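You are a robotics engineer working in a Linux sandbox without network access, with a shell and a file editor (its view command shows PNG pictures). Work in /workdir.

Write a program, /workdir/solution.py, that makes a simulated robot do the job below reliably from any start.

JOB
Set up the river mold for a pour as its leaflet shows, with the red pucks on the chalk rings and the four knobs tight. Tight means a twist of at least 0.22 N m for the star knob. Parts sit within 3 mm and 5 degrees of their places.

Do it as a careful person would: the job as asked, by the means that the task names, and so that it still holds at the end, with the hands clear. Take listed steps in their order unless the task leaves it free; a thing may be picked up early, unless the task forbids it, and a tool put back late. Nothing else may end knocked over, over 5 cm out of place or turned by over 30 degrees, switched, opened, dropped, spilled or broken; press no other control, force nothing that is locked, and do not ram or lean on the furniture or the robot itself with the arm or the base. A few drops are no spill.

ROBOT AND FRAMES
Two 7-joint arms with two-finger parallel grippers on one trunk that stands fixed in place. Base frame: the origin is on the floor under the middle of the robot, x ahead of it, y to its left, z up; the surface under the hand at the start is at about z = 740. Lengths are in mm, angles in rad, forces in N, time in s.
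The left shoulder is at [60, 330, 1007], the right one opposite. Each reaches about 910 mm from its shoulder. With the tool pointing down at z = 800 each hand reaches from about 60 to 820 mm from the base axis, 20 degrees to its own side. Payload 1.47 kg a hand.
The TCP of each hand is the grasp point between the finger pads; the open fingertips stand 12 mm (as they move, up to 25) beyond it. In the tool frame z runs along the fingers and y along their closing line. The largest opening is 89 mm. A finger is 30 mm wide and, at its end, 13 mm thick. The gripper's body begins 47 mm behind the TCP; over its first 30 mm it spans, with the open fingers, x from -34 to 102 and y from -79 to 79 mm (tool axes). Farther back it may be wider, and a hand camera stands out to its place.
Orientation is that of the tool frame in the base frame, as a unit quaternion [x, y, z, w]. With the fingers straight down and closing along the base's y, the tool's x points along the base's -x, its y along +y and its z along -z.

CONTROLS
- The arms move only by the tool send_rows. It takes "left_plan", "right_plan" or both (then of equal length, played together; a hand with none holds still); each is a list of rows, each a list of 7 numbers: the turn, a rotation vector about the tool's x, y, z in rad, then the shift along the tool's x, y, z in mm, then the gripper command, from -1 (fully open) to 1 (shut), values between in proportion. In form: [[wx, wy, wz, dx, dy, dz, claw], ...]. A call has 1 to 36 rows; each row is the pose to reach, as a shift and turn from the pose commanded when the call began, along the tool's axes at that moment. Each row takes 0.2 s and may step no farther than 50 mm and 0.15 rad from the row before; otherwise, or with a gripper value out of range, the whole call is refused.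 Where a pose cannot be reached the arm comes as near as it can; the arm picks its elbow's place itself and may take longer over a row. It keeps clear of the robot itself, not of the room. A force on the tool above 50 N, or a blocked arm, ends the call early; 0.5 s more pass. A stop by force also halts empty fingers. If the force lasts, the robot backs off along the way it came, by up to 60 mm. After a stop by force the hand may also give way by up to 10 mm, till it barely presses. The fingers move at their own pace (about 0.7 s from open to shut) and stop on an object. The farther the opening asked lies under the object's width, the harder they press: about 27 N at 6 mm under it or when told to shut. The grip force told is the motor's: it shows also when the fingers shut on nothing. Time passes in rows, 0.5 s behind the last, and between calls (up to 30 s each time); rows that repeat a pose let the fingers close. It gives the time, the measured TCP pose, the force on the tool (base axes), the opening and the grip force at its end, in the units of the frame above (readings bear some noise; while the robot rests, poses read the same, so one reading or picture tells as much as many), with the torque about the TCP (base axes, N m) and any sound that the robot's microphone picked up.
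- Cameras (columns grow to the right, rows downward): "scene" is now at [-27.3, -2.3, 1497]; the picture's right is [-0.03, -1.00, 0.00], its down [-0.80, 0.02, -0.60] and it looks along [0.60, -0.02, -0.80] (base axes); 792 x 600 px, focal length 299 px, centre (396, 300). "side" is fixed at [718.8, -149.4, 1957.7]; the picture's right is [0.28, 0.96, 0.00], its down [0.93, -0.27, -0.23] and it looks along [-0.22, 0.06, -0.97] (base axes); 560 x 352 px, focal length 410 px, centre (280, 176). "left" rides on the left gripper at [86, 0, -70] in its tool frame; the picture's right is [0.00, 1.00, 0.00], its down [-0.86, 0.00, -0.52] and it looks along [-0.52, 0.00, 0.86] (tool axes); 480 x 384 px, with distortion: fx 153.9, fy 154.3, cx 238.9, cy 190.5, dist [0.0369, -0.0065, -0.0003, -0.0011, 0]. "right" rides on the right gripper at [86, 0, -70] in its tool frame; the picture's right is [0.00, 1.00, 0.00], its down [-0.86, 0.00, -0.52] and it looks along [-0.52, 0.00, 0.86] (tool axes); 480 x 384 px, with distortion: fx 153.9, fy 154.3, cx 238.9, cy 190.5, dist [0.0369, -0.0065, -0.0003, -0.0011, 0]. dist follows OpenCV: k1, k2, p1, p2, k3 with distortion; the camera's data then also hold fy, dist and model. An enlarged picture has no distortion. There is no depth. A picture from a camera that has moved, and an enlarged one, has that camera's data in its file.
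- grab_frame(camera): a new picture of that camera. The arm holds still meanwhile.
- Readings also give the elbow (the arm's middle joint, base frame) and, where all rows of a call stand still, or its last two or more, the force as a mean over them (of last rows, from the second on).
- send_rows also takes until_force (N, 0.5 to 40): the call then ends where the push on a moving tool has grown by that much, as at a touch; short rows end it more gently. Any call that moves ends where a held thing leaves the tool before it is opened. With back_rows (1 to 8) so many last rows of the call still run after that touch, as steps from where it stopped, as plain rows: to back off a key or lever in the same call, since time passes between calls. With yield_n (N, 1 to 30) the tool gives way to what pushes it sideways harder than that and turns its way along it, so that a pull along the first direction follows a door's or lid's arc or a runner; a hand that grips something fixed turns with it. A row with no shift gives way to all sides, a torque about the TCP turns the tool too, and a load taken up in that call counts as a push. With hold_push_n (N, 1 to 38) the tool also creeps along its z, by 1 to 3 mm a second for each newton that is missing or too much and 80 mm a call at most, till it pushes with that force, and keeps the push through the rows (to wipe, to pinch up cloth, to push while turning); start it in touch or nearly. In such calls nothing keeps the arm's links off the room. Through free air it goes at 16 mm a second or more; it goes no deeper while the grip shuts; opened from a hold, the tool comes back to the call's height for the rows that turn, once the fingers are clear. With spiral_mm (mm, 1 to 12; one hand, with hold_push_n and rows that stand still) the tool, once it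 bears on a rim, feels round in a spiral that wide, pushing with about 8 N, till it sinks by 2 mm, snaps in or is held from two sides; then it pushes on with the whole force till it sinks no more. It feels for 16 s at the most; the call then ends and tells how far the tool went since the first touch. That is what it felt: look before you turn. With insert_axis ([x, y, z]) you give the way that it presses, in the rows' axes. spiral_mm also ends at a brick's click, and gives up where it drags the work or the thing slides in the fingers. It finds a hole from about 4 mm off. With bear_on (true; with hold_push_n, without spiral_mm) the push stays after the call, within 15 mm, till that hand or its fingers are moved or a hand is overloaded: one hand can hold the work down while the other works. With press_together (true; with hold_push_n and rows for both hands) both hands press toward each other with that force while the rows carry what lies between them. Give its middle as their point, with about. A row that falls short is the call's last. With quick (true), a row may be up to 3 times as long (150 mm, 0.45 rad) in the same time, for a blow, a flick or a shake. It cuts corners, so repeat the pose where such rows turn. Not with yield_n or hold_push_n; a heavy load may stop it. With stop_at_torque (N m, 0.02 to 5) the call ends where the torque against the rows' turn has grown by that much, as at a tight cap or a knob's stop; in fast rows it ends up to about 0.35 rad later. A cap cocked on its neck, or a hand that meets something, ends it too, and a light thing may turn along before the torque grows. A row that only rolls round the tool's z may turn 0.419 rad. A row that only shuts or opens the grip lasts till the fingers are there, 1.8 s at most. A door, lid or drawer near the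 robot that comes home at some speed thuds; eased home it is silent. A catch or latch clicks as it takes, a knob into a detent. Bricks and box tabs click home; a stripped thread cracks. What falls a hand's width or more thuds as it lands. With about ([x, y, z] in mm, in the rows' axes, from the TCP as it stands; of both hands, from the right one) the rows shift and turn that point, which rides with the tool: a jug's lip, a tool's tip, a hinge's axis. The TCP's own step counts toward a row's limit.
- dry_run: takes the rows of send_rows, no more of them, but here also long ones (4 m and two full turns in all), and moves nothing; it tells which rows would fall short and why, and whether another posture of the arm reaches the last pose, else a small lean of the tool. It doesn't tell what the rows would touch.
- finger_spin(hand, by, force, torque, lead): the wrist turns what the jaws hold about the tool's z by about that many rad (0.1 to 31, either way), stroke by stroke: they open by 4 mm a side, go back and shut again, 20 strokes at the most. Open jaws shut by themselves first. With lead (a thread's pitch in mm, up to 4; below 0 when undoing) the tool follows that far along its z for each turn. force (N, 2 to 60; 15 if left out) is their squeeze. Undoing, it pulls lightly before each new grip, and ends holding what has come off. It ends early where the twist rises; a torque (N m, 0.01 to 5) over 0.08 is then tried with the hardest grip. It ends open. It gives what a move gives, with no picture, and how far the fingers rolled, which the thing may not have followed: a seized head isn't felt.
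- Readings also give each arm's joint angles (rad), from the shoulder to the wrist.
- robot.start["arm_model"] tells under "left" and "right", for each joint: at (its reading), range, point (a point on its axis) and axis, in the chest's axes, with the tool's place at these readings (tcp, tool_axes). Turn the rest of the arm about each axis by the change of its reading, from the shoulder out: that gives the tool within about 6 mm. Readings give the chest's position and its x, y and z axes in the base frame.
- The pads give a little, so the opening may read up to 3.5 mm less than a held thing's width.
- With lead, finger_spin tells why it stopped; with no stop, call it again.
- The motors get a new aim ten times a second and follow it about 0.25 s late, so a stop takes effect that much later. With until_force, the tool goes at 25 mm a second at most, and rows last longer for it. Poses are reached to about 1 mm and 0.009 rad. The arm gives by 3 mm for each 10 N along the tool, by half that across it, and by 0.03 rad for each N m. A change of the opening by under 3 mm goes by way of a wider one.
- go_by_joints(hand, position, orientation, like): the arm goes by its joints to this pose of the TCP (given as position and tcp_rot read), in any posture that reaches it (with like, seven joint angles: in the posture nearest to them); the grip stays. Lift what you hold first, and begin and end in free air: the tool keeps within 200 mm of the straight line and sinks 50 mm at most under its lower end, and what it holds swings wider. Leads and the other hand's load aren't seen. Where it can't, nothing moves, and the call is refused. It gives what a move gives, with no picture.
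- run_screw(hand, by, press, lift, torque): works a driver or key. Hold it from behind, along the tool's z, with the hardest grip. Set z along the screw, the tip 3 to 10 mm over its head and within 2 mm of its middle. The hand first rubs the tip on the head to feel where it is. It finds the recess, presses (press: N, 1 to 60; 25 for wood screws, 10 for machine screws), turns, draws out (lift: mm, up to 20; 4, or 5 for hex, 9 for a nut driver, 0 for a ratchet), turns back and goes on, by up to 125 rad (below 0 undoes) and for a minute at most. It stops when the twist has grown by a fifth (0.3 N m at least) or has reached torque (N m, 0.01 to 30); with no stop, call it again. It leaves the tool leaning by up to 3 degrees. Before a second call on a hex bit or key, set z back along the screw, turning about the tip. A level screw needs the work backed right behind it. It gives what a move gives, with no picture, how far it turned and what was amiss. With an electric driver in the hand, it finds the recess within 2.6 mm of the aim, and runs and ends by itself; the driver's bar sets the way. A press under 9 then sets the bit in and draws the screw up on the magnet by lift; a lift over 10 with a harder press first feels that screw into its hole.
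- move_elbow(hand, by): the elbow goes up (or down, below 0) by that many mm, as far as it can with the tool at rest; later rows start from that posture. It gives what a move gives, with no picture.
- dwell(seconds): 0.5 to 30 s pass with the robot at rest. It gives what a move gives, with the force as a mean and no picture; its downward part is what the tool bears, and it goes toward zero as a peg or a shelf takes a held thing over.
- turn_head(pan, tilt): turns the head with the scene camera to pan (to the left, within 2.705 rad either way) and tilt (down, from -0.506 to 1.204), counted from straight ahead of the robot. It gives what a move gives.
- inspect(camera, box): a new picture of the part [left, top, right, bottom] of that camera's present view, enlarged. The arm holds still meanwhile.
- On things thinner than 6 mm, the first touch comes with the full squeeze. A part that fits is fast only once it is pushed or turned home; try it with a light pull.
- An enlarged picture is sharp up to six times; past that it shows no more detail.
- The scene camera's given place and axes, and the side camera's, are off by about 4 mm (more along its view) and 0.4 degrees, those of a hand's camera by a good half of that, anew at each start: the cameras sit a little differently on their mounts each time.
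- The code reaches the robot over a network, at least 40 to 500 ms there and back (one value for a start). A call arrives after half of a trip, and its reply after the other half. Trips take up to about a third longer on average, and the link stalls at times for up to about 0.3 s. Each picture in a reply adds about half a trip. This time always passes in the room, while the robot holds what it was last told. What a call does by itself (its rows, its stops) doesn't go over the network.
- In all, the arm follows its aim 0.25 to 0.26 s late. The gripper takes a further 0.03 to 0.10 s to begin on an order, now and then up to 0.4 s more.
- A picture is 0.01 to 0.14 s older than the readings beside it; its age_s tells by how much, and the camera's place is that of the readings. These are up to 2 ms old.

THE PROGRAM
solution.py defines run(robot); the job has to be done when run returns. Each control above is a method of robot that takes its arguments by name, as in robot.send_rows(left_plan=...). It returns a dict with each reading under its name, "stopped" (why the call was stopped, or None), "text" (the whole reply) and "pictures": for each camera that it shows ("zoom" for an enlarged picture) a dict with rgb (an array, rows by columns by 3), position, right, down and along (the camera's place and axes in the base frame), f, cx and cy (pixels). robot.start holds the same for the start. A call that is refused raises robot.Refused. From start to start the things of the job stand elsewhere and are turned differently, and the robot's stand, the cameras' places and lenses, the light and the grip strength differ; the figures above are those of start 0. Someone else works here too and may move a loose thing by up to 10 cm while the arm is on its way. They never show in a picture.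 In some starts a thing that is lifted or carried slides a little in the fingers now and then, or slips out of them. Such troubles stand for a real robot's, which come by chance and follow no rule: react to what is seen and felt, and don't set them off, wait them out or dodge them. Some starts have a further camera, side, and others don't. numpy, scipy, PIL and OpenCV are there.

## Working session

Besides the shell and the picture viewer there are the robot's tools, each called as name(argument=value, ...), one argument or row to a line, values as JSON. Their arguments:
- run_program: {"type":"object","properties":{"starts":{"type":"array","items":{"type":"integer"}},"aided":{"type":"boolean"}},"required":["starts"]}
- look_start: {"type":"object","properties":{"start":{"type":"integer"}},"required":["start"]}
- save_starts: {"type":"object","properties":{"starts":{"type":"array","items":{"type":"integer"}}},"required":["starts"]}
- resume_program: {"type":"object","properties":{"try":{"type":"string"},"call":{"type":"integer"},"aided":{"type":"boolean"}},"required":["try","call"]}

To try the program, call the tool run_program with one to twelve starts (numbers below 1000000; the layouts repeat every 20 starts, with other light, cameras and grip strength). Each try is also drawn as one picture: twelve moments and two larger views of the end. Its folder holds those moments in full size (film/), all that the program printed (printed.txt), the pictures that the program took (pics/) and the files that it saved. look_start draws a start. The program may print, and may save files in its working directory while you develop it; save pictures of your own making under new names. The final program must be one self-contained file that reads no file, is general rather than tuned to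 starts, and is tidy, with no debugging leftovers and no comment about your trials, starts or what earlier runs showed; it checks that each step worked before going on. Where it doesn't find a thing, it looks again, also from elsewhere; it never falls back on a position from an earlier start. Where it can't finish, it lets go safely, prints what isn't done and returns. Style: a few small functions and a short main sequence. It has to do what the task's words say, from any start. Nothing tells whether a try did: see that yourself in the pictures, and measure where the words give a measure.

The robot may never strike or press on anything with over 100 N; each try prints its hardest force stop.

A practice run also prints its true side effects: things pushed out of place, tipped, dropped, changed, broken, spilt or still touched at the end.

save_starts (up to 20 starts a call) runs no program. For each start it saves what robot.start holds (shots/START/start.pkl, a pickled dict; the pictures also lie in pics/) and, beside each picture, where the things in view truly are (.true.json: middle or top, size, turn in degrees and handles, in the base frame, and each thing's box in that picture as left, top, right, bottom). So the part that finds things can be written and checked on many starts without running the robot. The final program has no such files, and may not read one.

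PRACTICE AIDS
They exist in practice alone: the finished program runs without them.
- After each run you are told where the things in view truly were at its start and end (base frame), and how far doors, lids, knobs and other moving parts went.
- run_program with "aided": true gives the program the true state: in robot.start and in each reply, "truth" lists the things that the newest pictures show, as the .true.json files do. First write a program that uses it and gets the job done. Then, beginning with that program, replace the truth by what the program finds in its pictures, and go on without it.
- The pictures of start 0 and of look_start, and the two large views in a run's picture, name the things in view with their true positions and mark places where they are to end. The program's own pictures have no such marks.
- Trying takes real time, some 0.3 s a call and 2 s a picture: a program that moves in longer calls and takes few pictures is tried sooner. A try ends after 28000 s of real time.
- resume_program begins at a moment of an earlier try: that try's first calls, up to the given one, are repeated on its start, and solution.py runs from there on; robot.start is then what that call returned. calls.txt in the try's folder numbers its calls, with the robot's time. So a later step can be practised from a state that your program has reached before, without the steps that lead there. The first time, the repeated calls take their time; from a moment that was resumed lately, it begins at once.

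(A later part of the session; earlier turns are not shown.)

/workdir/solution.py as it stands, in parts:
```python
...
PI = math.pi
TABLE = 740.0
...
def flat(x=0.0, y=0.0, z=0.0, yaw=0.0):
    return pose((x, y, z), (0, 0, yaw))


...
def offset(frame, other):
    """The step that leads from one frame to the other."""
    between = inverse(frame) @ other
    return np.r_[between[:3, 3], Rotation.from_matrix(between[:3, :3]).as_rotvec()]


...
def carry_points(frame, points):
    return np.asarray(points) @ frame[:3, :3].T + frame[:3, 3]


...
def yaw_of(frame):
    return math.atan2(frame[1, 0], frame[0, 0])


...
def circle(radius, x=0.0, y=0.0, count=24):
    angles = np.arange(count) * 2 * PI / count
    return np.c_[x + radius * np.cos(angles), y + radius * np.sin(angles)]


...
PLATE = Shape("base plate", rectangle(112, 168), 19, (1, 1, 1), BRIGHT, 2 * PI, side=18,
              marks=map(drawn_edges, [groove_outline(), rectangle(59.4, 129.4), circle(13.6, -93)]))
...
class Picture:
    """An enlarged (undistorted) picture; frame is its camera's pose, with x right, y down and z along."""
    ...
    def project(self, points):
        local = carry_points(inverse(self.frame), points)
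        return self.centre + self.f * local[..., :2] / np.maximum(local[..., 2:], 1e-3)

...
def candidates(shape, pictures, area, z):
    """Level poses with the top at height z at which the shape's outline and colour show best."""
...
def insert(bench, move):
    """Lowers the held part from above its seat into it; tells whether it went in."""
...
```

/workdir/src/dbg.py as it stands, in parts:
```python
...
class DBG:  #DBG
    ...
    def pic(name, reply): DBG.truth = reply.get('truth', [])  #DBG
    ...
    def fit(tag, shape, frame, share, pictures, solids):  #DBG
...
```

run_program(
  starts=[60,61,62,63,64,65,66,67,68,69,70,71],
  aided=false,
)

```text
start 60: the program ran to its end; ended at 1749 s after 869 calls; force stops 0; side effects: none; picture: runs/028_start60/film.png
truly, at the start (base frame, mm): long mold wall middle [552.0, 167.0, 762.0], turned 8.0 degrees; short mold wall middle [526.0, 296.0, 762.0], turned -90.0 degrees; walnut slab middle [499.0, -283.0, 751.0], turned -3.0 degrees; clamp bar middle [550.0, -477.0, 748.0], turned 95.0 degrees; long mold wall middle [621.0, 241.0, 762.0], turned 0.0 degrees; short mold wall middle [473.0, 448.0, 762.0], turned -171.0 degrees; walnut slab middle [579.0, -381.0, 751.0], turned 177.0 degrees; clamp bar middle [522.0, -568.0, 748.0], turned 89.0 degrees; hold-down puck middle [394.0, 268.0, 751.0], turned -28.0 degrees; hold-down puck middle [592.0, 349.0, 751.0], turned 151.0 degrees; hold-down puck middle [722.0, 369.0, 751.0], turned -177.0 degrees; hold-down puck middle [368.0, 171.0, 751.0], turned -3.0 degrees; bubble level middle [522.0, 363.0, 747.0], turned -8.0 degrees; star knob middle [695.0, -13.0, 750.0], turned 96.0 degrees; star knob middle [738.0, 75.0, 750.0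], turned -113.0 degrees; star knob middle [756.0, -224.0, 750.0], turned -169.0 degrees
truly, at the end (base frame, mm): long mold wall middle [581.0, -80.0, 775.0], turned 90.0 degrees; short mold wall middle [515.0, 57.0, 775.0], turned -90.0 degrees; walnut slab middle [551.0, -79.0, 770.0], turned 90.0 degrees; clamp bar middle [515.0, -156.0, 811.0], turned 90.0 degrees; long mold wall middle [449.0, -80.0, 775.0], turned -90.0 degrees; short mold wall middle [515.0, -216.0, 775.0], turned 90.0 degrees; walnut slab middle [479.0, -79.0, 770.0], turned -90.0 degrees; clamp bar middle [516.0, -5.0, 811.0], turned 90.0 degrees; hold-down puck middle [469.0, -155.0, 792.0], turned -68.0 degrees; hold-down puck middle [470.0, -4.0, 792.0], turned 111.0 degrees; hold-down puck middle [560.0, -4.0, 792.0], turned 122.0 degrees; hold-down puck middle [560.0, -154.0, 792.0], turned -43.0 degrees; bubble level middle [422.0, -80.0, 761.0], turned -60.0 degrees; star knob middle [605.0, -155.0, 829.0], turned 60.0 degrees; star knob middle [605.0, -5.0, 829.0], turned -156.0 degrees; star knob middle [425.0, -5.0, 829.0], turned -154.0 degrees

start 61: the program ran to its end; ended at 1851 s after 761 calls; force stops 0; side effects: none; picture: runs/028_start61/film.png
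truly, at the start (base frame, mm): long mold wall middle [540.0, 229.0, 762.0], turned 7.0 degrees; short mold wall middle [483.0, 425.0, 762.0], turned -3.0 degrees; walnut slab middle [524.0, -208.0, 751.0], turned -2.0 degrees; clamp bar middle [494.0, -381.0, 748.0], turned 85.0 degrees; long mold wall middle [561.0, 314.0, 762.0], turned 10.0 degrees; short mold wall middle [736.0, 442.0, 762.0], turned -156.0 degrees; walnut slab middle [539.0, -292.0, 751.0], turned -180.0 degrees; clamp bar middle [622.0, -506.0, 748.0], turned -48.0 degrees; hold-down puck middle [396.0, 450.0, 751.0], turned -164.0 degrees; hold-down puck middle [555.0, 506.0, 751.0], turned 45.0 degrees; hold-down puck middle [604.0, 400.0, 751.0], turned 73.0 degrees; hold-down puck middle [410.0, 519.0, 751.0], turned 51.0 degrees; bubble level middle [592.0, 452.0, 747.0], turned -160.0 degrees; star knob middle [706.0, 169.0, 750.0], turned 2.0 degrees; star knob middle [702.0, 82.0, 750.0], turned 45.0 degrees; star knob middle [699.0, -91.0, 750.0], turned -153.0 degrees
truly, at the end (base frame, mm): long mold wall middle [581.0, 20.0, 775.0], turned 90.0 degrees; short mold wall middle [515.0, -116.0, 775.0], turned -90.0 degrees; walnut slab middle [550.0, 21.0, 770.0], turned 90.0 degrees; clamp bar middle [515.0, -55.0, 811.0], turned 90.0 degrees; long mold wall middle [449.0, 20.0, 775.0], turned -90.0 degrees; short mold wall middle [514.0, 156.0, 775.0], turned 90.0 degrees; walnut slab middle [478.0, 21.0, 770.0], turned -90.0 degrees; clamp bar middle [515.0, 95.0, 811.0], turned -90.0 degrees; hold-down puck middle [470.0, 95.0, 792.0], turned 146.0 degrees; hold-down puck middle [558.0, -55.0, 792.0], turned 5.0 degrees; hold-down puck middle [559.0, 95.0, 792.0], turned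 47.0 degrees; hold-down puck middle [471.0, -55.0, 792.0], turned -28.0 degrees; bubble level middle [422.0, 20.0, 761.0], turned 152.0 degrees; star knob middle [425.0, -55.0, 829.0], turned -78.0 degrees; star knob middle [605.0, 95.0, 829.0], turned -7.0 degrees; star knob middle [425.0, 95.0, 829.0], turned -152.0 degrees
Trying again with a clamp bar: a clamp bar is not where it was.
Trying again with a knob: stopped in row 4 (left hand): the held thing left the tool; the commanded pose is now the measured one.

start 62: the program ran to its end; ended at 1942 s after 763 calls; force stops 0; side effects: none; picture: runs/028_start62/film.png
truly, at the start (base frame, mm): long mold wall middle [714.0, 167.0, 762.0], turned 87.0 degrees; short mold wall middle [623.0, 471.0, 762.0], turned -149.0 degrees; walnut slab middle [490.0, -233.0, 751.0], turned -173.0 degrees; clamp bar middle [424.0, -421.0, 748.0], turned -82.0 degrees; long mold wall middle [517.0, 230.0, 762.0], turned 0.0 degrees; short mold wall middle [530.0, 383.0, 762.0], turned -94.0 degrees; walnut slab middle [598.0, -326.0, 751.0], turned 0.0 degrees; clamp bar middle [425.0, -553.0, 748.0], turned 72.0 degrees; hold-down puck middle [489.0, 152.0, 751.0], turned 147.0 degrees; hold-down puck middle [515.0, 466.0, 751.0], turned 20.0 degrees; hold-down puck middle [378.0, 427.0, 751.0], turned -87.0 degrees; hold-down puck middle [459.0, 427.0, 751.0], turned 102.0 degrees; bubble level middle [586.0, 178.0, 747.0], turned -95.0 degrees; star knob middle [636.0, 91.0, 750.0], turned -14.0 degrees; star knob middle [332.0, -10.0, 750.0], turned 173.0 degrees; star knob middle [639.0, -133.0, 750.0], turned 103.0 degrees
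truly, at the end (base frame, mm): long mold wall middle [531.0, -30.0, 775.0], turned 90.0 degrees; short mold wall middle [465.0, -166.0, 775.0], turned 90.0 degrees; walnut slab middle [428.0, -29.0, 770.0], turned -90.0 degrees; clamp bar middle [465.0, 46.0, 811.0], turned -90.0 degrees; long mold wall middle [399.0, -30.0, 775.0], turned -90.0 degrees; short mold wall middle [465.0, 106.0, 775.0], turned -90.0 degrees; walnut slab middle [501.0, -29.0, 770.0], turned 90.0 degrees; clamp bar middle [465.0, -105.0, 811.0], turned 90.0 degrees; hold-down puck middle [510.0, 46.0, 792.0], turned -123.0 degrees; hold-down puck middle [509.0, -104.0, 792.0], turned -19.0 degrees; hold-down puck middle [421.0, -105.0, 792.0], turned -155.0 degrees; hold-down puck middle [420.0, 46.0, 792.0], turned 52.0 degrees; bubble level middle [372.0, -29.0, 761.0], turned -125.0 degrees; star knob middle [375.0, -105.0, 829.0], turned -76.0 degrees; star knob middle [555.0, 45.0, 829.0], turned 137.0 degrees; star knob middle [555.0, -105.0, 829.0], turned 62.0 degrees

start 63: the program ran to its end; ended at 1842 s after 815 calls; force stops 0; side effects: none; picture: runs/028_start63/film.png
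truly, at the start (base frame, mm): long mold wall middle [505.0, 135.0, 762.0], turned 0.0 degrees; short mold wall middle [498.0, 401.0, 762.0], turned 10.0 degrees; walnut slab middle [709.0, -335.0, 751.0], turned 2.0 degrees; clamp bar middle [512.0, -489.0, 748.0], turned -97.0 degrees; long mold wall middle [592.0, 206.0, 762.0], turned 2.0 degrees; short mold wall middle [670.0, 332.0, 762.0], turned -131.0 degrees; walnut slab middle [502.0, -417.0, 751.0], turned 179.0 degrees; clamp bar middle [476.0, -581.0, 748.0], turned -75.0 degrees; hold-down puck middle [440.0, 304.0, 751.0], turned -106.0 degrees; hold-down puck middle [375.0, 398.0, 751.0], turned 81.0 degrees; hold-down puck middle [594.0, 92.0, 751.0], turned -91.0 degrees; hold-down puck middle [401.0, 173.0, 751.0], turned -170.0 degrees; bubble level middle [567.0, 272.0, 747.0], turned -170.0 degrees; star knob middle [642.0, 37.0, 750.0], turned -88.0 degrees; star knob middle [685.0, -26.0, 750.0], turned 85.0 degrees; star knob middle [610.0, -167.0, 750.0], turned -5.0 degrees
truly, at the end (base frame, mm): long mold wall middle [531.0, -79.0, 775.0], turned 90.0 degrees; short mold wall middle [464.0, 56.0, 775.0], turned 90.0 degrees; walnut slab middle [501.0, -79.0, 770.0], turned 90.0 degrees; clamp bar middle [465.0, -155.0, 811.0], turned -90.0 degrees; long mold wall middle [399.0, -80.0, 775.0], turned -90.0 degrees; short mold wall middle [464.0, -216.0, 775.0], turned 90.0 degrees; walnut slab middle [428.0, -79.0, 770.0], turned -90.0 degrees; clamp bar middle [465.0, -5.0, 811.0], turned -90.0 degrees; hold-down puck middle [508.0, -154.0, 792.0], turned -156.0 degrees; hold-down puck middle [421.0, -5.0, 792.0], turned 27.0 degrees; hold-down puck middle [419.0, -155.0,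 792.0], turned -120.0 degrees; hold-down puck middle [509.0, -5.0, 792.0], turned 171.0 degrees; bubble level middle [372.0, -80.0, 761.0], turned 137.0 degrees; star knob middle [375.0, -155.0, 829.0], turned -150.0 degrees; star knob middle [555.0, -155.0, 829.0], turned 64.0 degrees; star knob middle [555.0, -5.0, 829.0], turned -10.0 degrees
Trying again with a short wall: stopped (left hand): the held thing left the tool; the commanded pose is now the measured one.

start 64: the program ran to its end; ended at 38 s after 18 calls; force stops 0; side effects: none; picture: runs/028_start64/film.png
truly, at the start (base frame, mm): long mold wall middle [559.0, 182.0, 762.0], turned -2.0 degrees; short mold wall middle [552.0, 320.0, 762.0], turned -96.0 degrees; walnut slab middle [512.0, -240.0, 751.0], turned -11.0 degrees; clamp bar middle [497.0, -410.0, 748.0], turned 87.0 degrees; long mold wall middle [564.0, 222.0, 762.0], turned 0.0 degrees; short mold wall middle [680.0, 351.0, 762.0], turned -26.0 degrees; walnut slab middle [540.0, -334.0, 751.0], turned 179.0 degrees; clamp bar middle [678.0, -507.0, 748.0], turned -119.0 degrees; hold-down puck middle [514.0, 400.0, 751.0], turned 162.0 degrees; hold-down puck middle [566.0, 369.0, 751.0], turned -42.0 degrees; hold-down puck middle [389.0, 337.0, 751.0], turned 169.0 degrees; hold-down puck middle [371.0, 163.0, 751.0], turned -23.0 degrees; bubble level middle [425.0, 412.0, 747.0], turned -114.0 degrees; star knob middle [721.0, 80.0, 750.0], turned 5.0 degrees; star knob middle [684.0, -20.0, 750.0], turned -71.0 degrees; star knob middle [687.0, -149.0, 750.0], turned -57.0 degrees
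truly, at the end (base frame, mm): long mold wall middle [559.0, 182.0, 762.0], turned -2.0 degrees; short mold wall middle [552.0, 320.0, 762.0], turned -96.0 degrees; walnut slab middle [512.0, -240.0, 751.0], turned -11.0 degrees; clamp bar middle [497.0, -410.0, 748.0], turned 87.0 degrees; long mold wall middle [564.0, 222.0, 762.0], turned 0.0 degrees; short mold wall middle [680.0, 351.0, 762.0], turned -26.0 degrees; walnut slab middle [540.0, -334.0, 751.0], turned 179.0 degrees; clamp bar middle [678.0, -507.0, 748.0], turned -119.0 degrees; hold-down puck middle [514.0, 400.0, 751.0], turned 162.0 degrees; hold-down puck middle [566.0, 369.0, 751.0], turned -42.0 degrees; hold-down puck middle [389.0, 337.0, 751.0], turned 169.0 degrees; hold-down puck middle [371.0, 163.0, 751.0], turned -23.0 degrees; bubble level middle [425.0, 412.0, 747.0], turned -114.0 degrees; star knob middle [721.0, 80.0, 750.0], turned 5.0 degrees; star knob middle [684.0, -20.0, 750.0], turned -71.0 degrees; star knob middle [687.0, -149.0, 750.0], turned -57.0 degrees
Stopped: the left hand camera does not show the base plate.
Not done: long wall, 2 of 2 not in place.
Not done: short wall, 2 of 2 not in place.
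Not done: slab, 2 of 2 not in place.
Not done: puck, 4 of 4 not in place.
Not done: clamp bar, 2 of 2 not in place.
Not done: knob, 4 of 4 not in place.
Not done: level, 1 of 1 not in place.

start 65: the program ran to its end; ended at 1797 s after 798 calls; force stops 0; side effects: none; picture: runs/028_start65/film.png
truly, at the start (base frame, mm): long mold wall middle [507.0, 114.0, 762.0], turned 0.0 degrees; short mold wall middle [475.0, 213.0, 762.0], turned -83.0 degrees; walnut slab middle [456.0, -285.0, 751.0], turned -6.0 degrees; clamp bar middle [449.0, -456.0, 748.0], turned -95.0 degrees; long mold wall middle [472.0, 157.0, 762.0], turned 2.0 degrees; short mold wall middle [680.0, 365.0, 762.0], turned -53.0 degrees; walnut slab middle [517.0, -380.0, 751.0], turned 175.0 degrees; clamp bar middle [545.0, -585.0, 748.0], turned -140.0 degrees; hold-down puck middle [425.0, 370.0, 751.0], turned 167.0 degrees; hold-down puck middle [380.0, 290.0, 751.0], turned 121.0 degrees; hold-down puck middle [592.0, 232.0, 751.0], turned -37.0 degrees; hold-down puck middle [356.0, 352.0, 751.0], turned -168.0 degrees; bubble level middle [575.0, 381.0, 747.0], turned -54.0 degrees; star knob middle [642.0, -301.0, 750.0], turned 1.0 degrees; star knob middle [627.0, -96.0, 750.0], turned 160.0 degrees; star knob middle [610.0, -22.0, 750.0], turned -115.0 degrees
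truly, at the end (base frame, mm): long mold wall middle [399.0, -80.0, 775.0], turned -90.0 degrees; short mold wall middle [465.0, -216.0, 775.0], turned -90.0 degrees; walnut slab middle [501.0, -80.0, 770.0], turned 90.0 degrees; clamp bar middle [465.0, -6.0, 811.0], turned -90.0 degrees; long mold wall middle [531.0, -80.0, 775.0], turned 90.0 degrees; short mold wall middle [465.0, 56.0, 775.0], turned -90.0 degrees; walnut slab middle [429.0, -79.0, 770.0], turned -90.0 degrees; clamp bar middle [465.0, -155.0, 811.0], turned -90.0 degrees; hold-down puck middle [419.0, -4.0, 792.0], turned 117.0 degrees; hold-down puck middle [420.0, -156.0, 792.0], turned 81.0 degrees; hold-down puck middle [508.0, -155.0, 792.0], turned -77.0 degrees; hold-down puck middle [510.0, -4.0, 792.0], turned 152.0 degrees; bubble level middle [372.0, -81.0, 761.0], turned -116.0 degrees; star knob middle [555.0, -155.0, 829.0], turned -9.0 degrees; star knob middle [375.0, -155.0, 829.0], turned 135.0 degrees; star knob middle [375.0, -5.0, 829.0], turned -154.0 degrees
Trying again with a long wall: a long wall is not where it was.

start 66: the program ran to its end; ended at 1761 s after 854 calls; force stops 0; side effects: none; picture: runs/028_start66/film.png
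truly, at the start (base frame, mm): long mold wall middle [584.0, 48.0, 762.0], turned 1.0 degrees; short mold wall middle [422.0, 344.0, 762.0], turned 57.0 degrees; walnut slab middle [595.0, -390.0, 751.0], turned -10.0 degrees; clamp bar middle [499.0, -568.0, 748.0], turned -88.0 degrees; long mold wall middle [546.0, 93.0, 762.0], turned -4.0 degrees; short mold wall middle [721.0, 222.0, 762.0], turned -131.0 degrees; walnut slab middle [576.0, -496.0, 751.0], turned -176.0 degrees; clamp bar middle [508.0, -655.0, 748.0], turned 108.0 degrees; hold-down puck middle [618.0, 199.0, 751.0], turned 124.0 degrees; hold-down puck middle [401.0, 214.0, 751.0], turned 113.0 degrees; hold-down puck middle [489.0, 3.0, 751.0], turned -166.0 degrees; hold-down puck middle [548.0, 148.0, 751.0], turned 101.0 degrees; bubble level middle [585.0, 274.0, 747.0], turned -89.0 degrees; star knob middle [815.0, 79.0, 750.0], turned 60.0 degrees; star knob middle [687.0, -24.0, 750.0], turned 154.0 degrees; star knob middle [705.0, -89.0, 750.0], turned -121.0 degrees
truly, at the end (base frame, mm): long mold wall middle [581.0, -179.0, 775.0], turned 90.0 degrees; short mold wall middle [515.0, -316.0, 775.0], turned 90.0 degrees; walnut slab middle [551.0, -180.0, 770.0], turned 90.0 degrees; clamp bar middle [515.0, -255.0, 811.0], turned -90.0 degrees; long mold wall middle [449.0, -180.0, 775.0], turned -90.0 degrees; short mold wall middle [515.0, -44.0, 775.0], turned -90.0 degrees; walnut slab middle [479.0, -180.0, 770.0], turned -90.0 degrees; clamp bar middle [515.0, -104.0, 811.0], turned 90.0 degrees; hold-down puck middle [559.0, -255.0, 792.0], turned 105.0 degrees; hold-down puck middle [471.0, -106.0, 792.0], turned 83.0 degrees; hold-down puck middle [471.0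, -255.0, 792.0], turned 100.0 degrees; hold-down puck middle [560.0, -104.0, 792.0], turned 81.0 degrees; bubble level middle [422.0, -180.0, 761.0], turned -138.0 degrees; star knob middle [605.0, -255.0, 829.0], turned 72.0 degrees; star knob middle [425.0, -105.0, 829.0], turned 135.0 degrees; star knob middle [605.0, -105.0, 829.0], turned -153.0 degrees
Trying again with a slab: a slab is not where it was.

start 67: the program ran to its end; ended at 1751 s after 835 calls; force stops 0; side effects: none; picture: runs/028_start67/film.png
truly, at the start (base frame, mm): long mold wall middle [598.0, 88.0, 762.0], turned -6.0 degrees; short mold wall middle [787.0, 238.0, 762.0], turned 69.0 degrees; walnut slab middle [555.0, -326.0, 751.0], turned 1.0 degrees; clamp bar middle [570.0, -498.0, 748.0], turned -105.0 degrees; long mold wall middle [605.0, 137.0, 762.0], turned 0.0 degrees; short mold wall middle [670.0, 378.0, 762.0], turned 57.0 degrees; walnut slab middle [568.0, -405.0, 751.0], turned -175.0 degrees; clamp bar middle [637.0, -587.0, 748.0], turned -94.0 degrees; hold-down puck middle [489.0, 214.0, 751.0], turned 32.0 degrees; hold-down puck middle [435.0, 180.0, 751.0], turned -169.0 degrees; hold-down puck middle [449.0, 273.0, 751.0], turned 154.0 degrees; hold-down puck middle [629.0, 283.0, 751.0], turned 80.0 degrees; bubble level middle [672.0, 195.0, 747.0], turned -113.0 degrees; star knob middle [711.0, -229.0, 750.0], turned 72.0 degrees; star knob middle [707.0, -3.0, 750.0], turned -95.0 degrees; star knob middle [750.0, -133.0, 750.0], turned -102.0 degrees
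truly, at the end (base frame, mm): long mold wall middle [499.0, -130.0, 775.0], turned -90.0 degrees; short mold wall middle [565.0, -266.0, 775.0], turned 90.0 degrees; walnut slab middle [601.0, -129.0, 770.0], turned 90.0 degrees; clamp bar middle [565.0, -204.0, 811.0], turned -90.0 degrees; long mold wall middle [631.0, -130.0, 775.0], turned 90.0 degrees; short mold wall middle [564.0, 6.0, 775.0], turned 90.0 degrees; walnut slab middle [528.0, -130.0, 770.0], turned -90.0 degrees; clamp bar middle [566.0, -55.0, 811.0], turned -90.0 degrees; hold-down puck middle [609.0, -54.0, 792.0], turned 12.0 degrees; hold-down puck middle [519.0, -205.0, 792.0], turned 151.0 degrees; hold-down puck middle [520.0, -55.0, 792.0], turned 124.0 degrees; hold-down puck middle [609.0, -205.0, 792.0], turned 32.0 degrees; bubble level middle [672.0, 195.0, 747.0], turned -113.0 degrees; star knob middle [655.0, -55.0, 829.0], turned 63.0 degrees; star knob middle [561.0, -237.0, 772.0], turned -43.0 degrees; star knob middle [475.0, -55.0, 829.0], turned -84.0 degrees
Trying again with a knob: a knob has slipped from the fingers.
Trying again with a knob: no hand finds a way to bring a knob to its place.
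Trying again with a knob: no hand finds a way to bring a knob to its place.
Trying again with a knob: no hand finds a way to bring a knob to its place.
Not done: knob, 1 of 4 not in place.
Not done: level, 1 of 1 not in place.

start 68: the program ran to its end; ended at 1626 s after 713 calls; force stops 0; side effects: none; picture: runs/028_start68/film.png
truly, at the start (base frame, mm): long mold wall middle [501.0, 161.0, 762.0], turned 0.0 degrees; short mold wall middle [299.0, 398.0, 762.0], turned 161.0 degrees; walnut slab middle [396.0, -230.0, 751.0], turned 3.0 degrees; clamp bar middle [460.0, -432.0, 748.0], turned -82.0 degrees; long mold wall middle [455.0, 237.0, 762.0], turned 0.0 degrees; short mold wall middle [655.0, 330.0, 762.0], turned -38.0 degrees; walnut slab middle [476.0, -354.0, 751.0], turned 177.0 degrees; clamp bar middle [409.0, -557.0, 748.0], turned -112.0 degrees; hold-down puck middle [290.0, 156.0, 751.0], turned 38.0 degrees; hold-down puck middle [363.0, 280.0, 751.0], turned -42.0 degrees; hold-down puck middle [533.0, 380.0, 751.0], turned -162.0 degrees; hold-down puck middle [383.0, 338.0, 751.0], turned -111.0 degrees; bubble level middle [514.0, 321.0, 747.0], turned -150.0 degrees; star knob middle [672.0, 217.0, 750.0], turned 48.0 degrees; star knob middle [622.0, -47.0, 750.0], turned -38.0 degrees; star knob middle [609.0, 72.0, 750.0], turned -68.0 degrees
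truly, at the end (base frame, mm): long mold wall middle [481.0, -30.0, 775.0], turned 90.0 degrees; short mold wall middle [415.0, 106.0, 775.0], turned 90.0 degrees; walnut slab middle [452.0, -29.0, 770.0], turned 90.0 degrees; clamp bar middle [416.0, 45.0, 811.0], turned -90.0 degrees; long mold wall middle [349.0, -30.0, 775.0], turned -90.0 degrees; short mold wall middle [415.0, -166.0, 775.0], turned -90.0 degrees; walnut slab middle [378.0, -29.0, 770.0], turned -90.0 degrees; clamp bar middle [415.0, -104.0, 811.0], turned -90.0 degrees; hold-down puck middle [460.0, -105.0, 792.0], turned 68.0 degrees; hold-down puck middle [460.0, 46.0, 792.0], turned -62.0 degrees; hold-down puck middle [370.0, 45.0, 792.0], turned 148.0 degrees; hold-down puck middle [369.0, -104.0, 792.0], turned -171.0 degrees; bubble level middle [322.0, -30.0, 761.0], turned 160.0 degrees; star knob middle [505.0, -105.0, 829.0], turned -8.0 degrees; star knob middle [325.0, 45.0, 829.0], turned -78.0 degrees; star knob middle [325.0, -105.0, 829.0], turned -80.0 degrees

start 69: the program ran to its end; ended at 1780 s after 846 calls; force stops 0; side effects: none; picture: runs/028_start69/film.png
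truly, at the start (base frame, mm): long mold wall middle [429.0, 113.0, 762.0], turned -91.0 degrees; short mold wall middle [528.0, 60.0, 762.0], turned -81.0 degrees; walnut slab middle [610.0, -350.0, 751.0], turned -7.0 degrees; clamp bar middle [626.0, -523.0, 748.0], turned -94.0 degrees; long mold wall middle [606.0, 134.0, 762.0], turned -2.0 degrees; short mold wall middle [667.0, 232.0, 762.0], turned 143.0 degrees; walnut slab middle [616.0, -452.0, 751.0], turned 179.0 degrees; clamp bar middle [692.0, -589.0, 748.0], turned -85.0 degrees; hold-down puck middle [654.0, 80.0, 751.0], turned -161.0 degrees; hold-down puck middle [491.0, 261.0, 751.0], turned -59.0 degrees; hold-down puck middle [620.0, 327.0, 751.0], turned -65.0 degrees; hold-down puck middle [486.0, 333.0, 751.0], turned 68.0 degrees; bubble level middle [796.0, 134.0, 747.0], turned 165.0 degrees; star knob middle [551.0, 243.0, 750.0], turned -107.0 degrees; star knob middle [778.0, -143.0, 750.0], turned -105.0 degrees; star knob middle [716.0, -136.0, 750.0], turned 112.0 degrees
truly, at the end (base frame, mm): long mold wall middle [631.0, -130.0, 775.0], turned 90.0 degrees; short mold wall middle [564.0, -266.0, 775.0], turned 90.0 degrees; walnut slab middle [600.0, -129.0, 770.0], turned 90.0 degrees; clamp bar middle [564.0, -205.0, 811.0], turned -90.0 degrees; long mold wall middle [499.0, -130.0, 775.0], turned -90.0 degrees; short mold wall middle [565.0, 7.0, 775.0], turned 90.0 degrees; walnut slab middle [528.0, -129.0, 770.0], turned -90.0 degrees; clamp bar middle [566.0, -55.0, 811.0], turned -90.0 degrees; hold-down puck middle [609.0, -205.0, 792.0], turned -152.0 degrees; hold-down puck middle [609.0, -54.0, 792.0], turned -109.0 degrees; hold-down puck middle [519.0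, -54.0, 792.0], turned -105.0 degrees; hold-down puck middle [522.0, -205.0, 792.0], turned -2.0 degrees; bubble level middle [472.0, -130.0, 761.0], turned 144.0 degrees; star knob middle [475.0, -55.0, 829.0], turned -154.0 degrees; star knob middle [475.0, -205.0, 829.0], turned -150.0 degrees; star knob middle [655.0, -205.0, 829.0], turned 64.0 degrees
Trying again with a short wall: a short wall is not where it was.

start 70: the program ran to its end; ended at 1695 s after 917 calls; force stops 0; side effects: none; picture: runs/028_start70/film.png
truly, at the start (base frame, mm): long mold wall middle [664.0, 175.0, 762.0], turned -8.0 degrees; short mold wall middle [497.0, 337.0, 762.0], turned 171.0 degrees; walnut slab middle [488.0, -256.0, 751.0], turned 178.0 degrees; clamp bar middle [576.0, -398.0, 748.0], turned -93.0 degrees; long mold wall middle [586.0, 246.0, 762.0], turned 2.0 degrees; short mold wall middle [698.0, 355.0, 762.0], turned -154.0 degrees; walnut slab middle [511.0, -330.0, 751.0], turned -1.0 degrees; clamp bar middle [666.0, -477.0, 748.0], turned 74.0 degrees; hold-down puck middle [429.0, 396.0, 751.0], turned -37.0 degrees; hold-down puck middle [555.0, 405.0, 751.0], turned -36.0 degrees; hold-down puck middle [462.0, 464.0, 751.0], turned 116.0 degrees; hold-down puck middle [713.0, 482.0, 751.0], turned -88.0 degrees; bubble level middle [551.0, 299.0, 747.0], turned 103.0 degrees; star knob middle [618.0, 328.0, 750.0], turned -116.0 degrees; star knob middle [685.0, -141.0, 750.0], turned 106.0 degrees; star knob middle [677.0, -218.0, 750.0], turned -5.0 degrees
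truly, at the end (base frame, mm): long mold wall middle [449.0, -30.0, 775.0], turned -90.0 degrees; short mold wall middle [515.0, -166.0, 775.0], turned 90.0 degrees; walnut slab middle [478.0, -30.0, 770.0], turned -90.0 degrees; clamp bar middle [516.0, 45.0, 811.0], turned -90.0 degrees; long mold wall middle [581.0, -30.0, 775.0], turned 90.0 degrees; short mold wall middle [516.0, 106.0, 775.0], turned -90.0 degrees; walnut slab middle [552.0, -31.0, 770.0], turned 90.0 degrees; clamp bar middle [516.0, -105.0, 811.0], turned 90.0 degrees; hold-down puck middle [471.0, 45.0, 792.0], turned -78.0 degrees; hold-down puck middle [558.0, -105.0, 792.0], turned -86.0 degrees; hold-down puck middle [470.0, -105.0, 792.0], turned 105.0 degrees; hold-down puck middle [561.0, 44.0, 792.0], turned -128.0 degrees; bubble level middle [422.0, -30.0, 761.0], turned 63.0 degrees; star knob middle [605.0, 45.0, 829.0], turned -146.0 degrees; star knob middle [605.0, -105.0, 829.0], turned 61.0 degrees; star knob middle [425.0, -105.0, 829.0], turned -11.0 degrees
Trying again with a long wall: a long wall is not where it was.
Trying again with a short wall: a short wall does not go into its place.

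start 71: the program ran to its end; ended at 2317 s after 998 calls; force stops 0; side effects: none; picture: runs/028_start71/film.png
truly, at the start (base frame, mm): long mold wall middle [518.0, 251.0, 762.0], turned -3.0 degrees; short mold wall middle [394.0, 385.0, 762.0], turned -81.0 degrees; walnut slab middle [452.0, -222.0, 751.0], turned 0.0 degrees; clamp bar middle [531.0, -504.0, 748.0], turned 70.0 degrees; long mold wall middle [515.0, 310.0, 762.0], turned 0.0 degrees; short mold wall middle [450.0, 544.0, 762.0], turned -103.0 degrees; walnut slab middle [484.0, -315.0, 751.0], turned 175.0 degrees; clamp bar middle [450.0, -394.0, 748.0], turned 82.0 degrees; hold-down puck middle [613.0, 440.0, 751.0], turned -159.0 degrees; hold-down puck middle [454.0, 455.0, 751.0], turned -133.0 degrees; hold-down puck middle [332.0, 165.0, 751.0], turned 42.0 degrees; hold-down puck middle [350.0, 516.0, 751.0], turned 53.0 degrees; bubble level middle [396.0, 440.0, 747.0], turned -136.0 degrees; star knob middle [513.0, 401.0, 750.0], turned 134.0 degrees; star knob middle [732.0, -208.0, 750.0], turned -72.0 degrees; star knob middle [624.0, -139.0, 750.0], turned 120.0 degrees
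truly, at the end (base frame, mm): long mold wall middle [531.0, 20.0, 775.0], turned -90.0 degrees; short mold wall middle [465.0, 157.0, 775.0], turned -90.0 degrees; walnut slab middle [502.0, 22.0, 770.0], turned 90.0 degrees; clamp bar middle [465.0, -55.0, 811.0], turned 90.0 degrees; long mold wall middle [399.0, 20.0, 775.0], turned -90.0 degrees; short mold wall middle [465.0, -116.0, 775.0], turned -90.0 degrees; walnut slab middle [429.0, 20.0, 770.0], turned -90.0 degrees; clamp bar middle [464.0, 95.0, 811.0], turned 90.0 degrees; hold-down puck middle [421.0, -55.0, 792.0], turned 132.0 degrees; hold-down puck middle [421.0, 95.0, 792.0], turned 176.0 degrees; hold-down puck middle [510.0, -55.0, 792.0], turned 44.0 degrees; hold-down puck middle [510.0, 95.0, 792.0], turned -17.0 degrees; bubble level middle [372.0, 20.0, 761.0], turned 164.0 degrees; star knob middle [555.0, 95.0, 829.0], turned 61.0 degrees; star knob middle [555.0, -55.0, 829.0], turned -79.0 degrees; star knob middle [375.0, 95.0, 829.0], turned 135.0 degrees
Trying again with a long wall: stopped (left hand): the held thing left the tool; the commanded pose is now the measured one.
Trying again with a short wall: stopped (left hand): the held thing left the tool; the commanded pose is now the measured one.
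Trying again with a short wall: stopped (left hand): the held thing left the tool; the commanded pose is now the measured one.
Trying again with a knob: a knob does not get tight.
Trying again with a knob: the fingers missed a knob.
```

```bash
cd /workdir; ls runs/028_start64 runs/028_start64/pics; cat runs/028_start64/calls.txt | cut -c1-220
```

```text
runs/028_start64:
calls.txt
film
film.png
pics
printed.txt
solution.py

runs/028_start64/pics:
000_left.json
000_left.png
000_right.json
000_right.png
000_scene.json
000_scene.png
000_side.json
000_side.png
002_scene.json
002_scene.png
006_zoom.json
006_zoom.png
007_zoom.json
007_zoom.png
008_zoom.json
008_zoom.png
012_zoom.json
012_zoom.png
015_zoom.json
015_zoom.png
017_zoom.json
017_zoom.png
020_zoom.json
020_zoom.png
1 1.2 s turn_head
2 1.4 s grab_frame
3 4.7 s go_by_joints
4 7.7 s go_by_joints
5 7.9 s inspect
6 8.2 s inspect
7 8.6 s inspect
8 20.7 s go_by_joints
9 23.6 s go_by_joints
10 23.8 s inspect
11 26.7 s go_by_joints
12 26.9 s inspect
13 29.8 s go_by_joints
14 30.0 s inspect
15 32.9 s go_by_joints
16 33.1 s inspect
17 35.8 s go_by_joints
18 38.4 s go_by_joints
```

View /workdir/runs/028_start64/film.png

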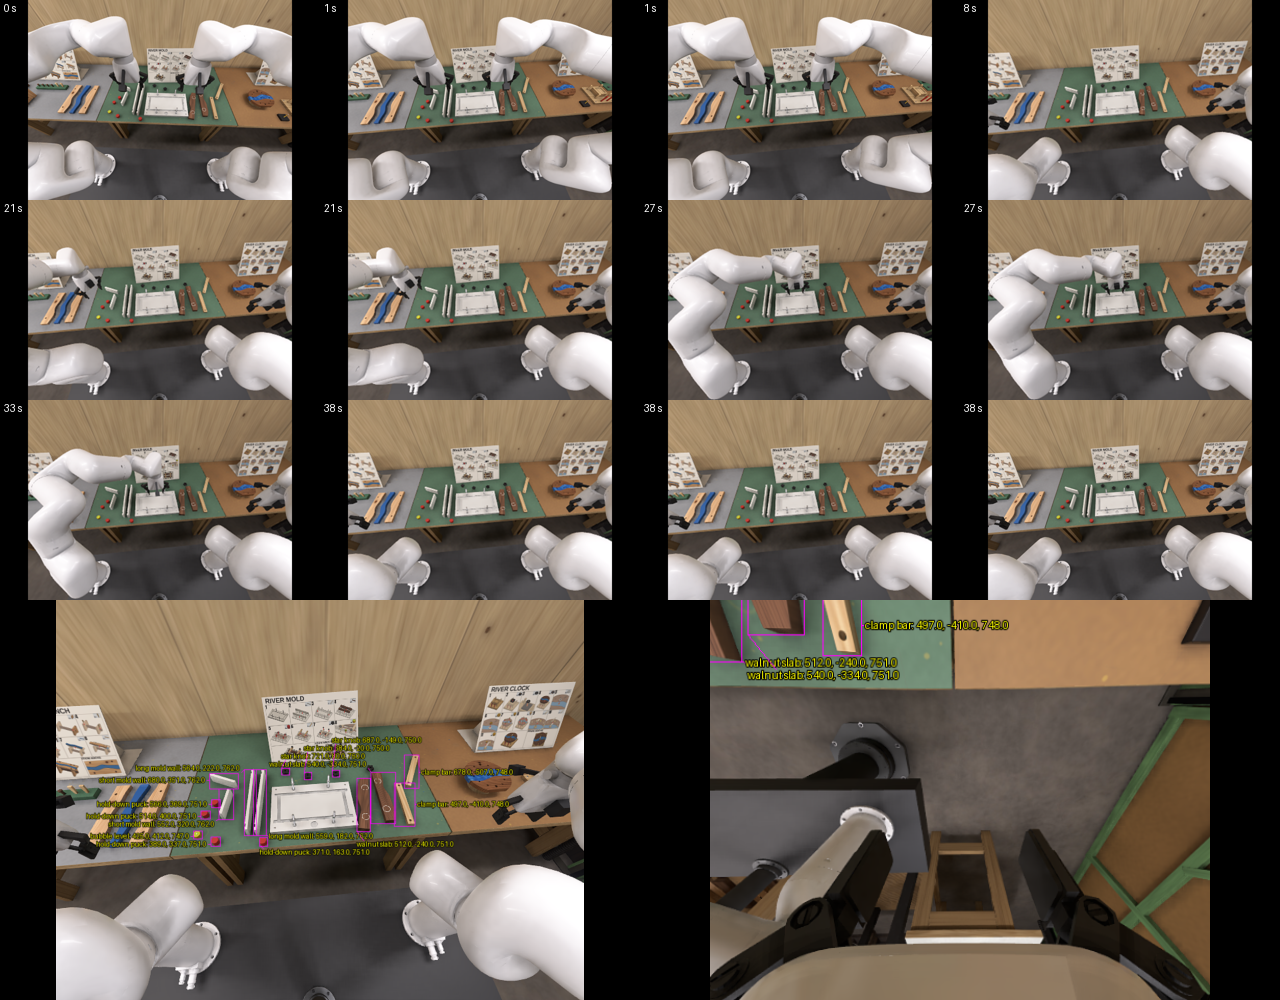

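```bash
cd /workdir; cat runs/028_start64/pics/012_zoom.json | head -50 | tr -d '\n '; echo; cat src/dbg.py; cat > dev/cal.py <<'EOF'
import sys, json, glob, numpy as np, cv2
sys.path.insert(0,'/workdir')
from solution import *
def load(p):
    d=json.load(open(p[:-4]+'.json')); d['rgb']=cv2.imread(p)[...,::-1].copy(); return d
def draw(pic, shape, frame, col=(0,0,255)):
    im=np.clip(pic.image[...,::-1]*210,0,255).astype(np.uint8).copy()
    for x,y in pic.project(carry_points(frame, shape.points)): cv2.circle(im,(int(x),int(y)),1,col,-1)
    return im
if __name__=='__main__':
    ps=sorted(glob.glob(f'/workdir/runs/{sys.argv[1]}/pics/*zoom.png'))
    pics=[Picture(load(p)) for p in ps[:7]]
    pictures=pics[:3]
    guesses = candidates(PLATE, pictures, ((330, 720), (-400, 300)), TABLE + PLATE.height)[:2]
    fits = [fit(PLATE, guess @ flat(yaw=yaw), (3, 3, 3, 0.005, 0.005, 0.02), pictures) for guess in guesses for yaw in (0, PI)]
    for f,s in fits: print(f[:3,3].round(1), round(yaw_of(f),3), round(s,3))
    frame, share = max(fits, key=lambda e:e[1])
    mold=flat(*frame[:2, 3], TABLE + PLATE.height, yaw_of(frame))
    ims=[draw(pictures[1],PLATE,frame)]
    for p in pics[3:]:
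        f, s = fit(PLATE, mold, (5, 5, 4, 0.006, 0.006, 0.015), [p])
        f, s2 = fit(PLATE, f, (1.5, 1.5, 1.5, 0.005, 0.005, 0.005), [p])
        print(offset(mold,f).round(3), round(s,2), round(s2,2))
        ims.append(draw(p,PLATE,f))
    ims=[cv2.resize(i,(600,480)) for i in ims]+[np.zeros((480,600,3),np.uint8)]
    cv2.imwrite('/workdir/dev/a.png', np.vstack([np.hstack(ims[:3]),np.hstack(ims[3:6])]))
EOF
python3 dev/cal.py 028_start64
```

```text
{"position":[485.6,53.9,979.7],"right":[0.9898,0.1427,0.0031],"down":[0.1208,-0.8492,0.514],"along":[0.076,-0.5084,-0.8578],"f":237.3,"cx":213.3,"cy":281.9,"age_s":0.036}
import pickle, time  #DBG
np.set_printoptions(precision=2, suppress=True, linewidth=220)  #DBG
class DBG:  #DBG
    n = 0; t = 0; log = []; truth = []; k = 0; t0 = time.time()  #DBG
    def say(*a):  #DBG
        with open('log.txt', 'a') as f: print(f'[{DBG.t:.0f}s #{DBG.n}]', *a, file=f)  #DBG
    def pic(name, reply): DBG.truth = reply.get('truth', [])  #DBG
    def reply(arm, r):  #DBG
        DBG.t = r['t']; DBG.n = getattr(arm.robot, '_n', 0)  #DBG
        known = ('t', 'left_', 'right_', 'chest', 'head pan', 'left joints allow', 'right joints allow')  #DBG
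        extra = [l for l in r['text'].split('\n') if not l.startswith(('t:', 'stops so far') + known[1:])]  #DBG
        if extra: DBG.say('   >', arm.side, ' | '.join(extra).replace("; the commanded pose now lies on the row's line, as far along as the tool got", '').replace('the force on the tool changed by as much as was asked', 'touch'), r[arm.side + '_wrist_force'], r[arm.side + '_ft_torque'])  #DBG
    def fit(tag, shape, frame, share, pictures, solids):  #DBG
        ims = []  #DBG
        for p in pictures:  #DBG
            im = np.clip(p.image * 215, 0, 255).astype(np.uint8)[..., ::-1].copy()  #DBG
            keep = shape.shown_from(carry_points(inverse(frame), p.frame[:3, 3])) & p.sees(carry_points(frame, shape.points), solids)  #DBG
            for u in p.project(carry_points(frame, shape.points[keep])): cv2.circle(im, (int(u[0] * 16 - 8), int(u[1] * 16 - 8)), 14, (255, 0, 255), -1, cv2.LINE_AA, 4)  #DBG
            ims.append(cv2.resize(im, (im.shape[1] * 384 // im.shape[0], 384), interpolation=cv2.INTER_AREA))  #DBG
        DBG.k += 1; im = np.hstack(ims); cv2.putText(im, f'{DBG.k} {tag} {shape.name} {share:.2f} t={DBG.t:.0f}', (5, 18), 0, 0.55, (0, 255, 255), 2)  #DBG
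        cv2.imwrite(f'd{DBG.k:03d}_{tag}.jpg', im, [1, 88])  #DBG
    hunts = 0; last_hunt = -99  #DBG
    def hunt(bench, shape, pictures, site):  #DBG
        if DBG.n - DBG.last_hunt > 22 and DBG.hunts < 8:  #DBG
            DBG.hunts += 1  #DBG
            pickle.dump(dict(shape=shape.name, site=site, leaflet=bench.leaflet, things=[(t.shape.name, t.frame) for t in bench.things()], truth=DBG.truth,  #DBG
                             pics=[p.__dict__ | {'image': p.image.astype(np.float16)} for p in pictures]), open(f'drop_{DBG.n:04d}.pkl', 'wb'))  #DBG
        DBG.last_hunt = DBG.n  #DBG
    def save(bench, name):  #DBG
        class P(pickle.Pickler):  #DBG
            def persistent_id(self, o): return 'robot' if o is bench.robot else o.name if isinstance(o, Shape) else '@' + o.__name__ if isinstance(o, type) and o.__module__ == DBG.__module__ else None  #DBG
        n = getattr(bench.robot, '_n', 0) - 1; DBG.say('SAVED', name, n)  #DBG
        for c in [bench.head] + [a.camera for a in bench.arms]: c.lens = {k: v for k, v in c.lens.items() if k != 'rgb'} | {'rgb': np.zeros(c.lens['rgb'].shape[:2] + (0,))}  #DBG
        with open(f'state_{n}.pkl', 'wb') as f: P(f).dump(bench)  #DBG
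    def load(robot, data):  #DBG
        import io, base64, zlib  #DBG
        shapes = {s.name: s for s in globals().values() if isinstance(s, Shape)}  #DBG
        class U(pickle.Unpickler):  #DBG
            def persistent_load(self, i): return robot if i == 'robot' else globals()[i[1:]] if i[0] == '@' else shapes[i]  #DBG
        b = U(io.BytesIO(zlib.decompress(base64.b64decode(data)))).load()  #DBG
        for p in b.parts: p.is_seated = getattr(p, 'is_seated', None) or bool(getattr(p, 'seat', None))  #DBG
        return b  #DBG
def six(d): return np.r_[d[:3], np.array(d[3:]) * 1000].round(1)  #DBG

[497.9 -30.7 758.1] 3.138 0.607
[498.2 -30.7 757.9] -0.003 0.621
[502.6  29.  754.8] -0.025 0.458
[502.5  29.  754.9] 3.115 0.472
[ 4.558e+00 -1.252e+00 -1.686e+00  2.000e-03 -2.000e-03  2.000e-03] 0.54 0.54
[ 1.53  -0.561 -1.213 -0.003 -0.006  0.   ] 0.55 0.55
[ 1.344e+00  4.457e+00 -2.461e+00 -1.000e-03  5.000e-03  2.000e-03] 0.54 0.54
[ 9.234e+00 -3.668e+00  7.185e+00 -5.000e-03 -5.000e-03 -3.000e-03] 0.39 0.39
```

View /workdir/dev/a.png

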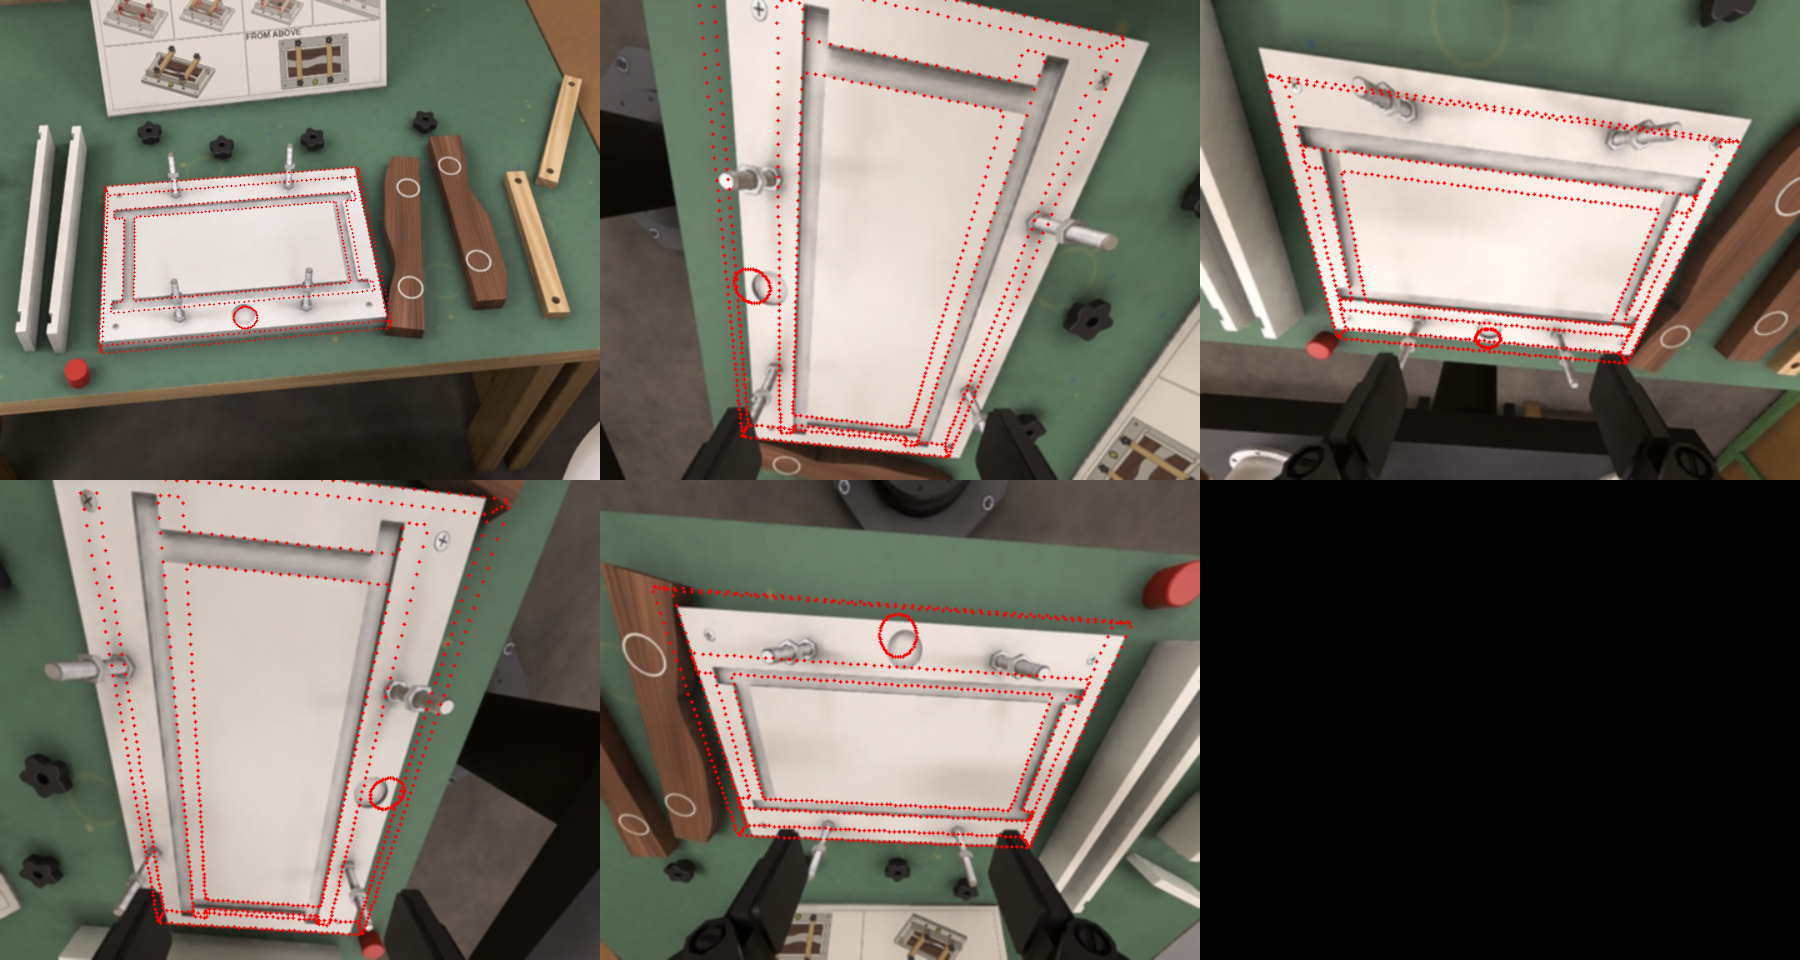

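```bash
cd /workdir; cat > dev/cal2.py <<'EOF'
import sys; sys.path.insert(0,'/workdir/dev')
from cal import *
from multiprocessing import Pool
C=[(515,-80),(515,20),(465,-30),(465,-80),(515,-30),(465,-80),(515,-180),(565,-130),(415,-30),(565,-130),(515,-30),(465,20),(565,-80),(465,-130),(515,-130),(565,-180),(465,-30),(515,-130),(465,-30),(465,-30)]
def one(d):
    n=int(d.split('start')[-1]); ps=sorted(glob.glob(d+'/pics/*zoom.png'), key=lambda p:int(p.split('/')[-1].split('_')[0]))
    if len(ps)<7: return ''
    pictures=[Picture(load(p)) for p in ps[:3]]
    guesses = candidates(PLATE, pictures, ((330, 720), (-400, 300)), TABLE + PLATE.height)[:2]
    g=guesses[0]; out=f'{n} cand {(g[:2,3]-C[n%20]).round(0)} '
    for name,spreads in (('old',[(3,3,3,.005,.005,.02)]),('new',[(9,5,2,.005,.005,.02),(3,3,3,.005,.005,.01)])):
        fs=[]
        for yaw in (0,PI):
            f=g@flat(yaw=yaw)
            for sp in spreads: f,s=fit(PLATE,f,sp,pictures)
            fs.append((abs(yaw_of(f))>1,f,s))
        fs.sort(key=lambda e:e[0])
        out+=f'| {name} {(fs[0][1][:2,3]-C[n%20]).round(0)} {fs[0][2]:.2f} margin {fs[0][2]-fs[1][2]:.3f} '
    return out
if __name__=='__main__':
    with Pool(4) as p:
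        for o in p.map(one, sorted(glob.glob('/workdir/runs/02[5-8]_start*'))): print(o)
EOF
nproc; OMP_NUM_THREADS=1 python3 dev/cal2.py
```

```text
2

















60 cand [7. 4.] | old [6. 4.] 0.99 margin 0.059 | new [6. 4.] 0.99 margin 0.058 
61 cand [-1. -8.] | old [-6. -7.] 0.99 margin 0.056 | new [-6. -7.] 0.99 margin 0.056 
62 cand [1. 0.] | old [2. 1.] 0.99 margin 0.056 | new [2. 1.] 0.99 margin 0.056 
63 cand [-5.  4.] | old [-4.  4.] 0.99 margin 0.055 | new [-4.  4.] 0.99 margin 0.055 
64 cand [-17.   2.] | old [-17.  -1.] 0.62 margin 0.014 | new [-16.  -1.] 0.62 margin 0.018 
65 cand [ 7. -6.] | old [ 5. -5.] 0.99 margin 0.056 | new [ 5. -5.] 0.99 margin 0.055 
66 cand [ 1. -2.] | old [ 3. -2.] 0.98 margin 0.055 | new [ 3. -2.] 0.98 margin 0.056 
67 cand [-5. -4.] | old [-4. -4.] 0.97 margin 0.060 | new [-4. -4.] 0.97 margin 0.058 
68 cand [-1.  2.] | old [-2.  3.] 0.98 margin 0.054 | new [-2.  3.] 0.98 margin 0.054 
69 cand [1. 6.] | old [-0.  6.] 0.96 margin 0.060 | new [-0.  6.] 0.96 margin 0.061 
70 cand [1. 6.] | old [2. 5.] 1.00 margin 0.058 | new [2. 5.] 1.00 margin 0.058 
71 cand [7. 0.] | old [7. 0.] 0.98 margin 0.057 | new [7. 0.] 0.98 margin 0.056 
```

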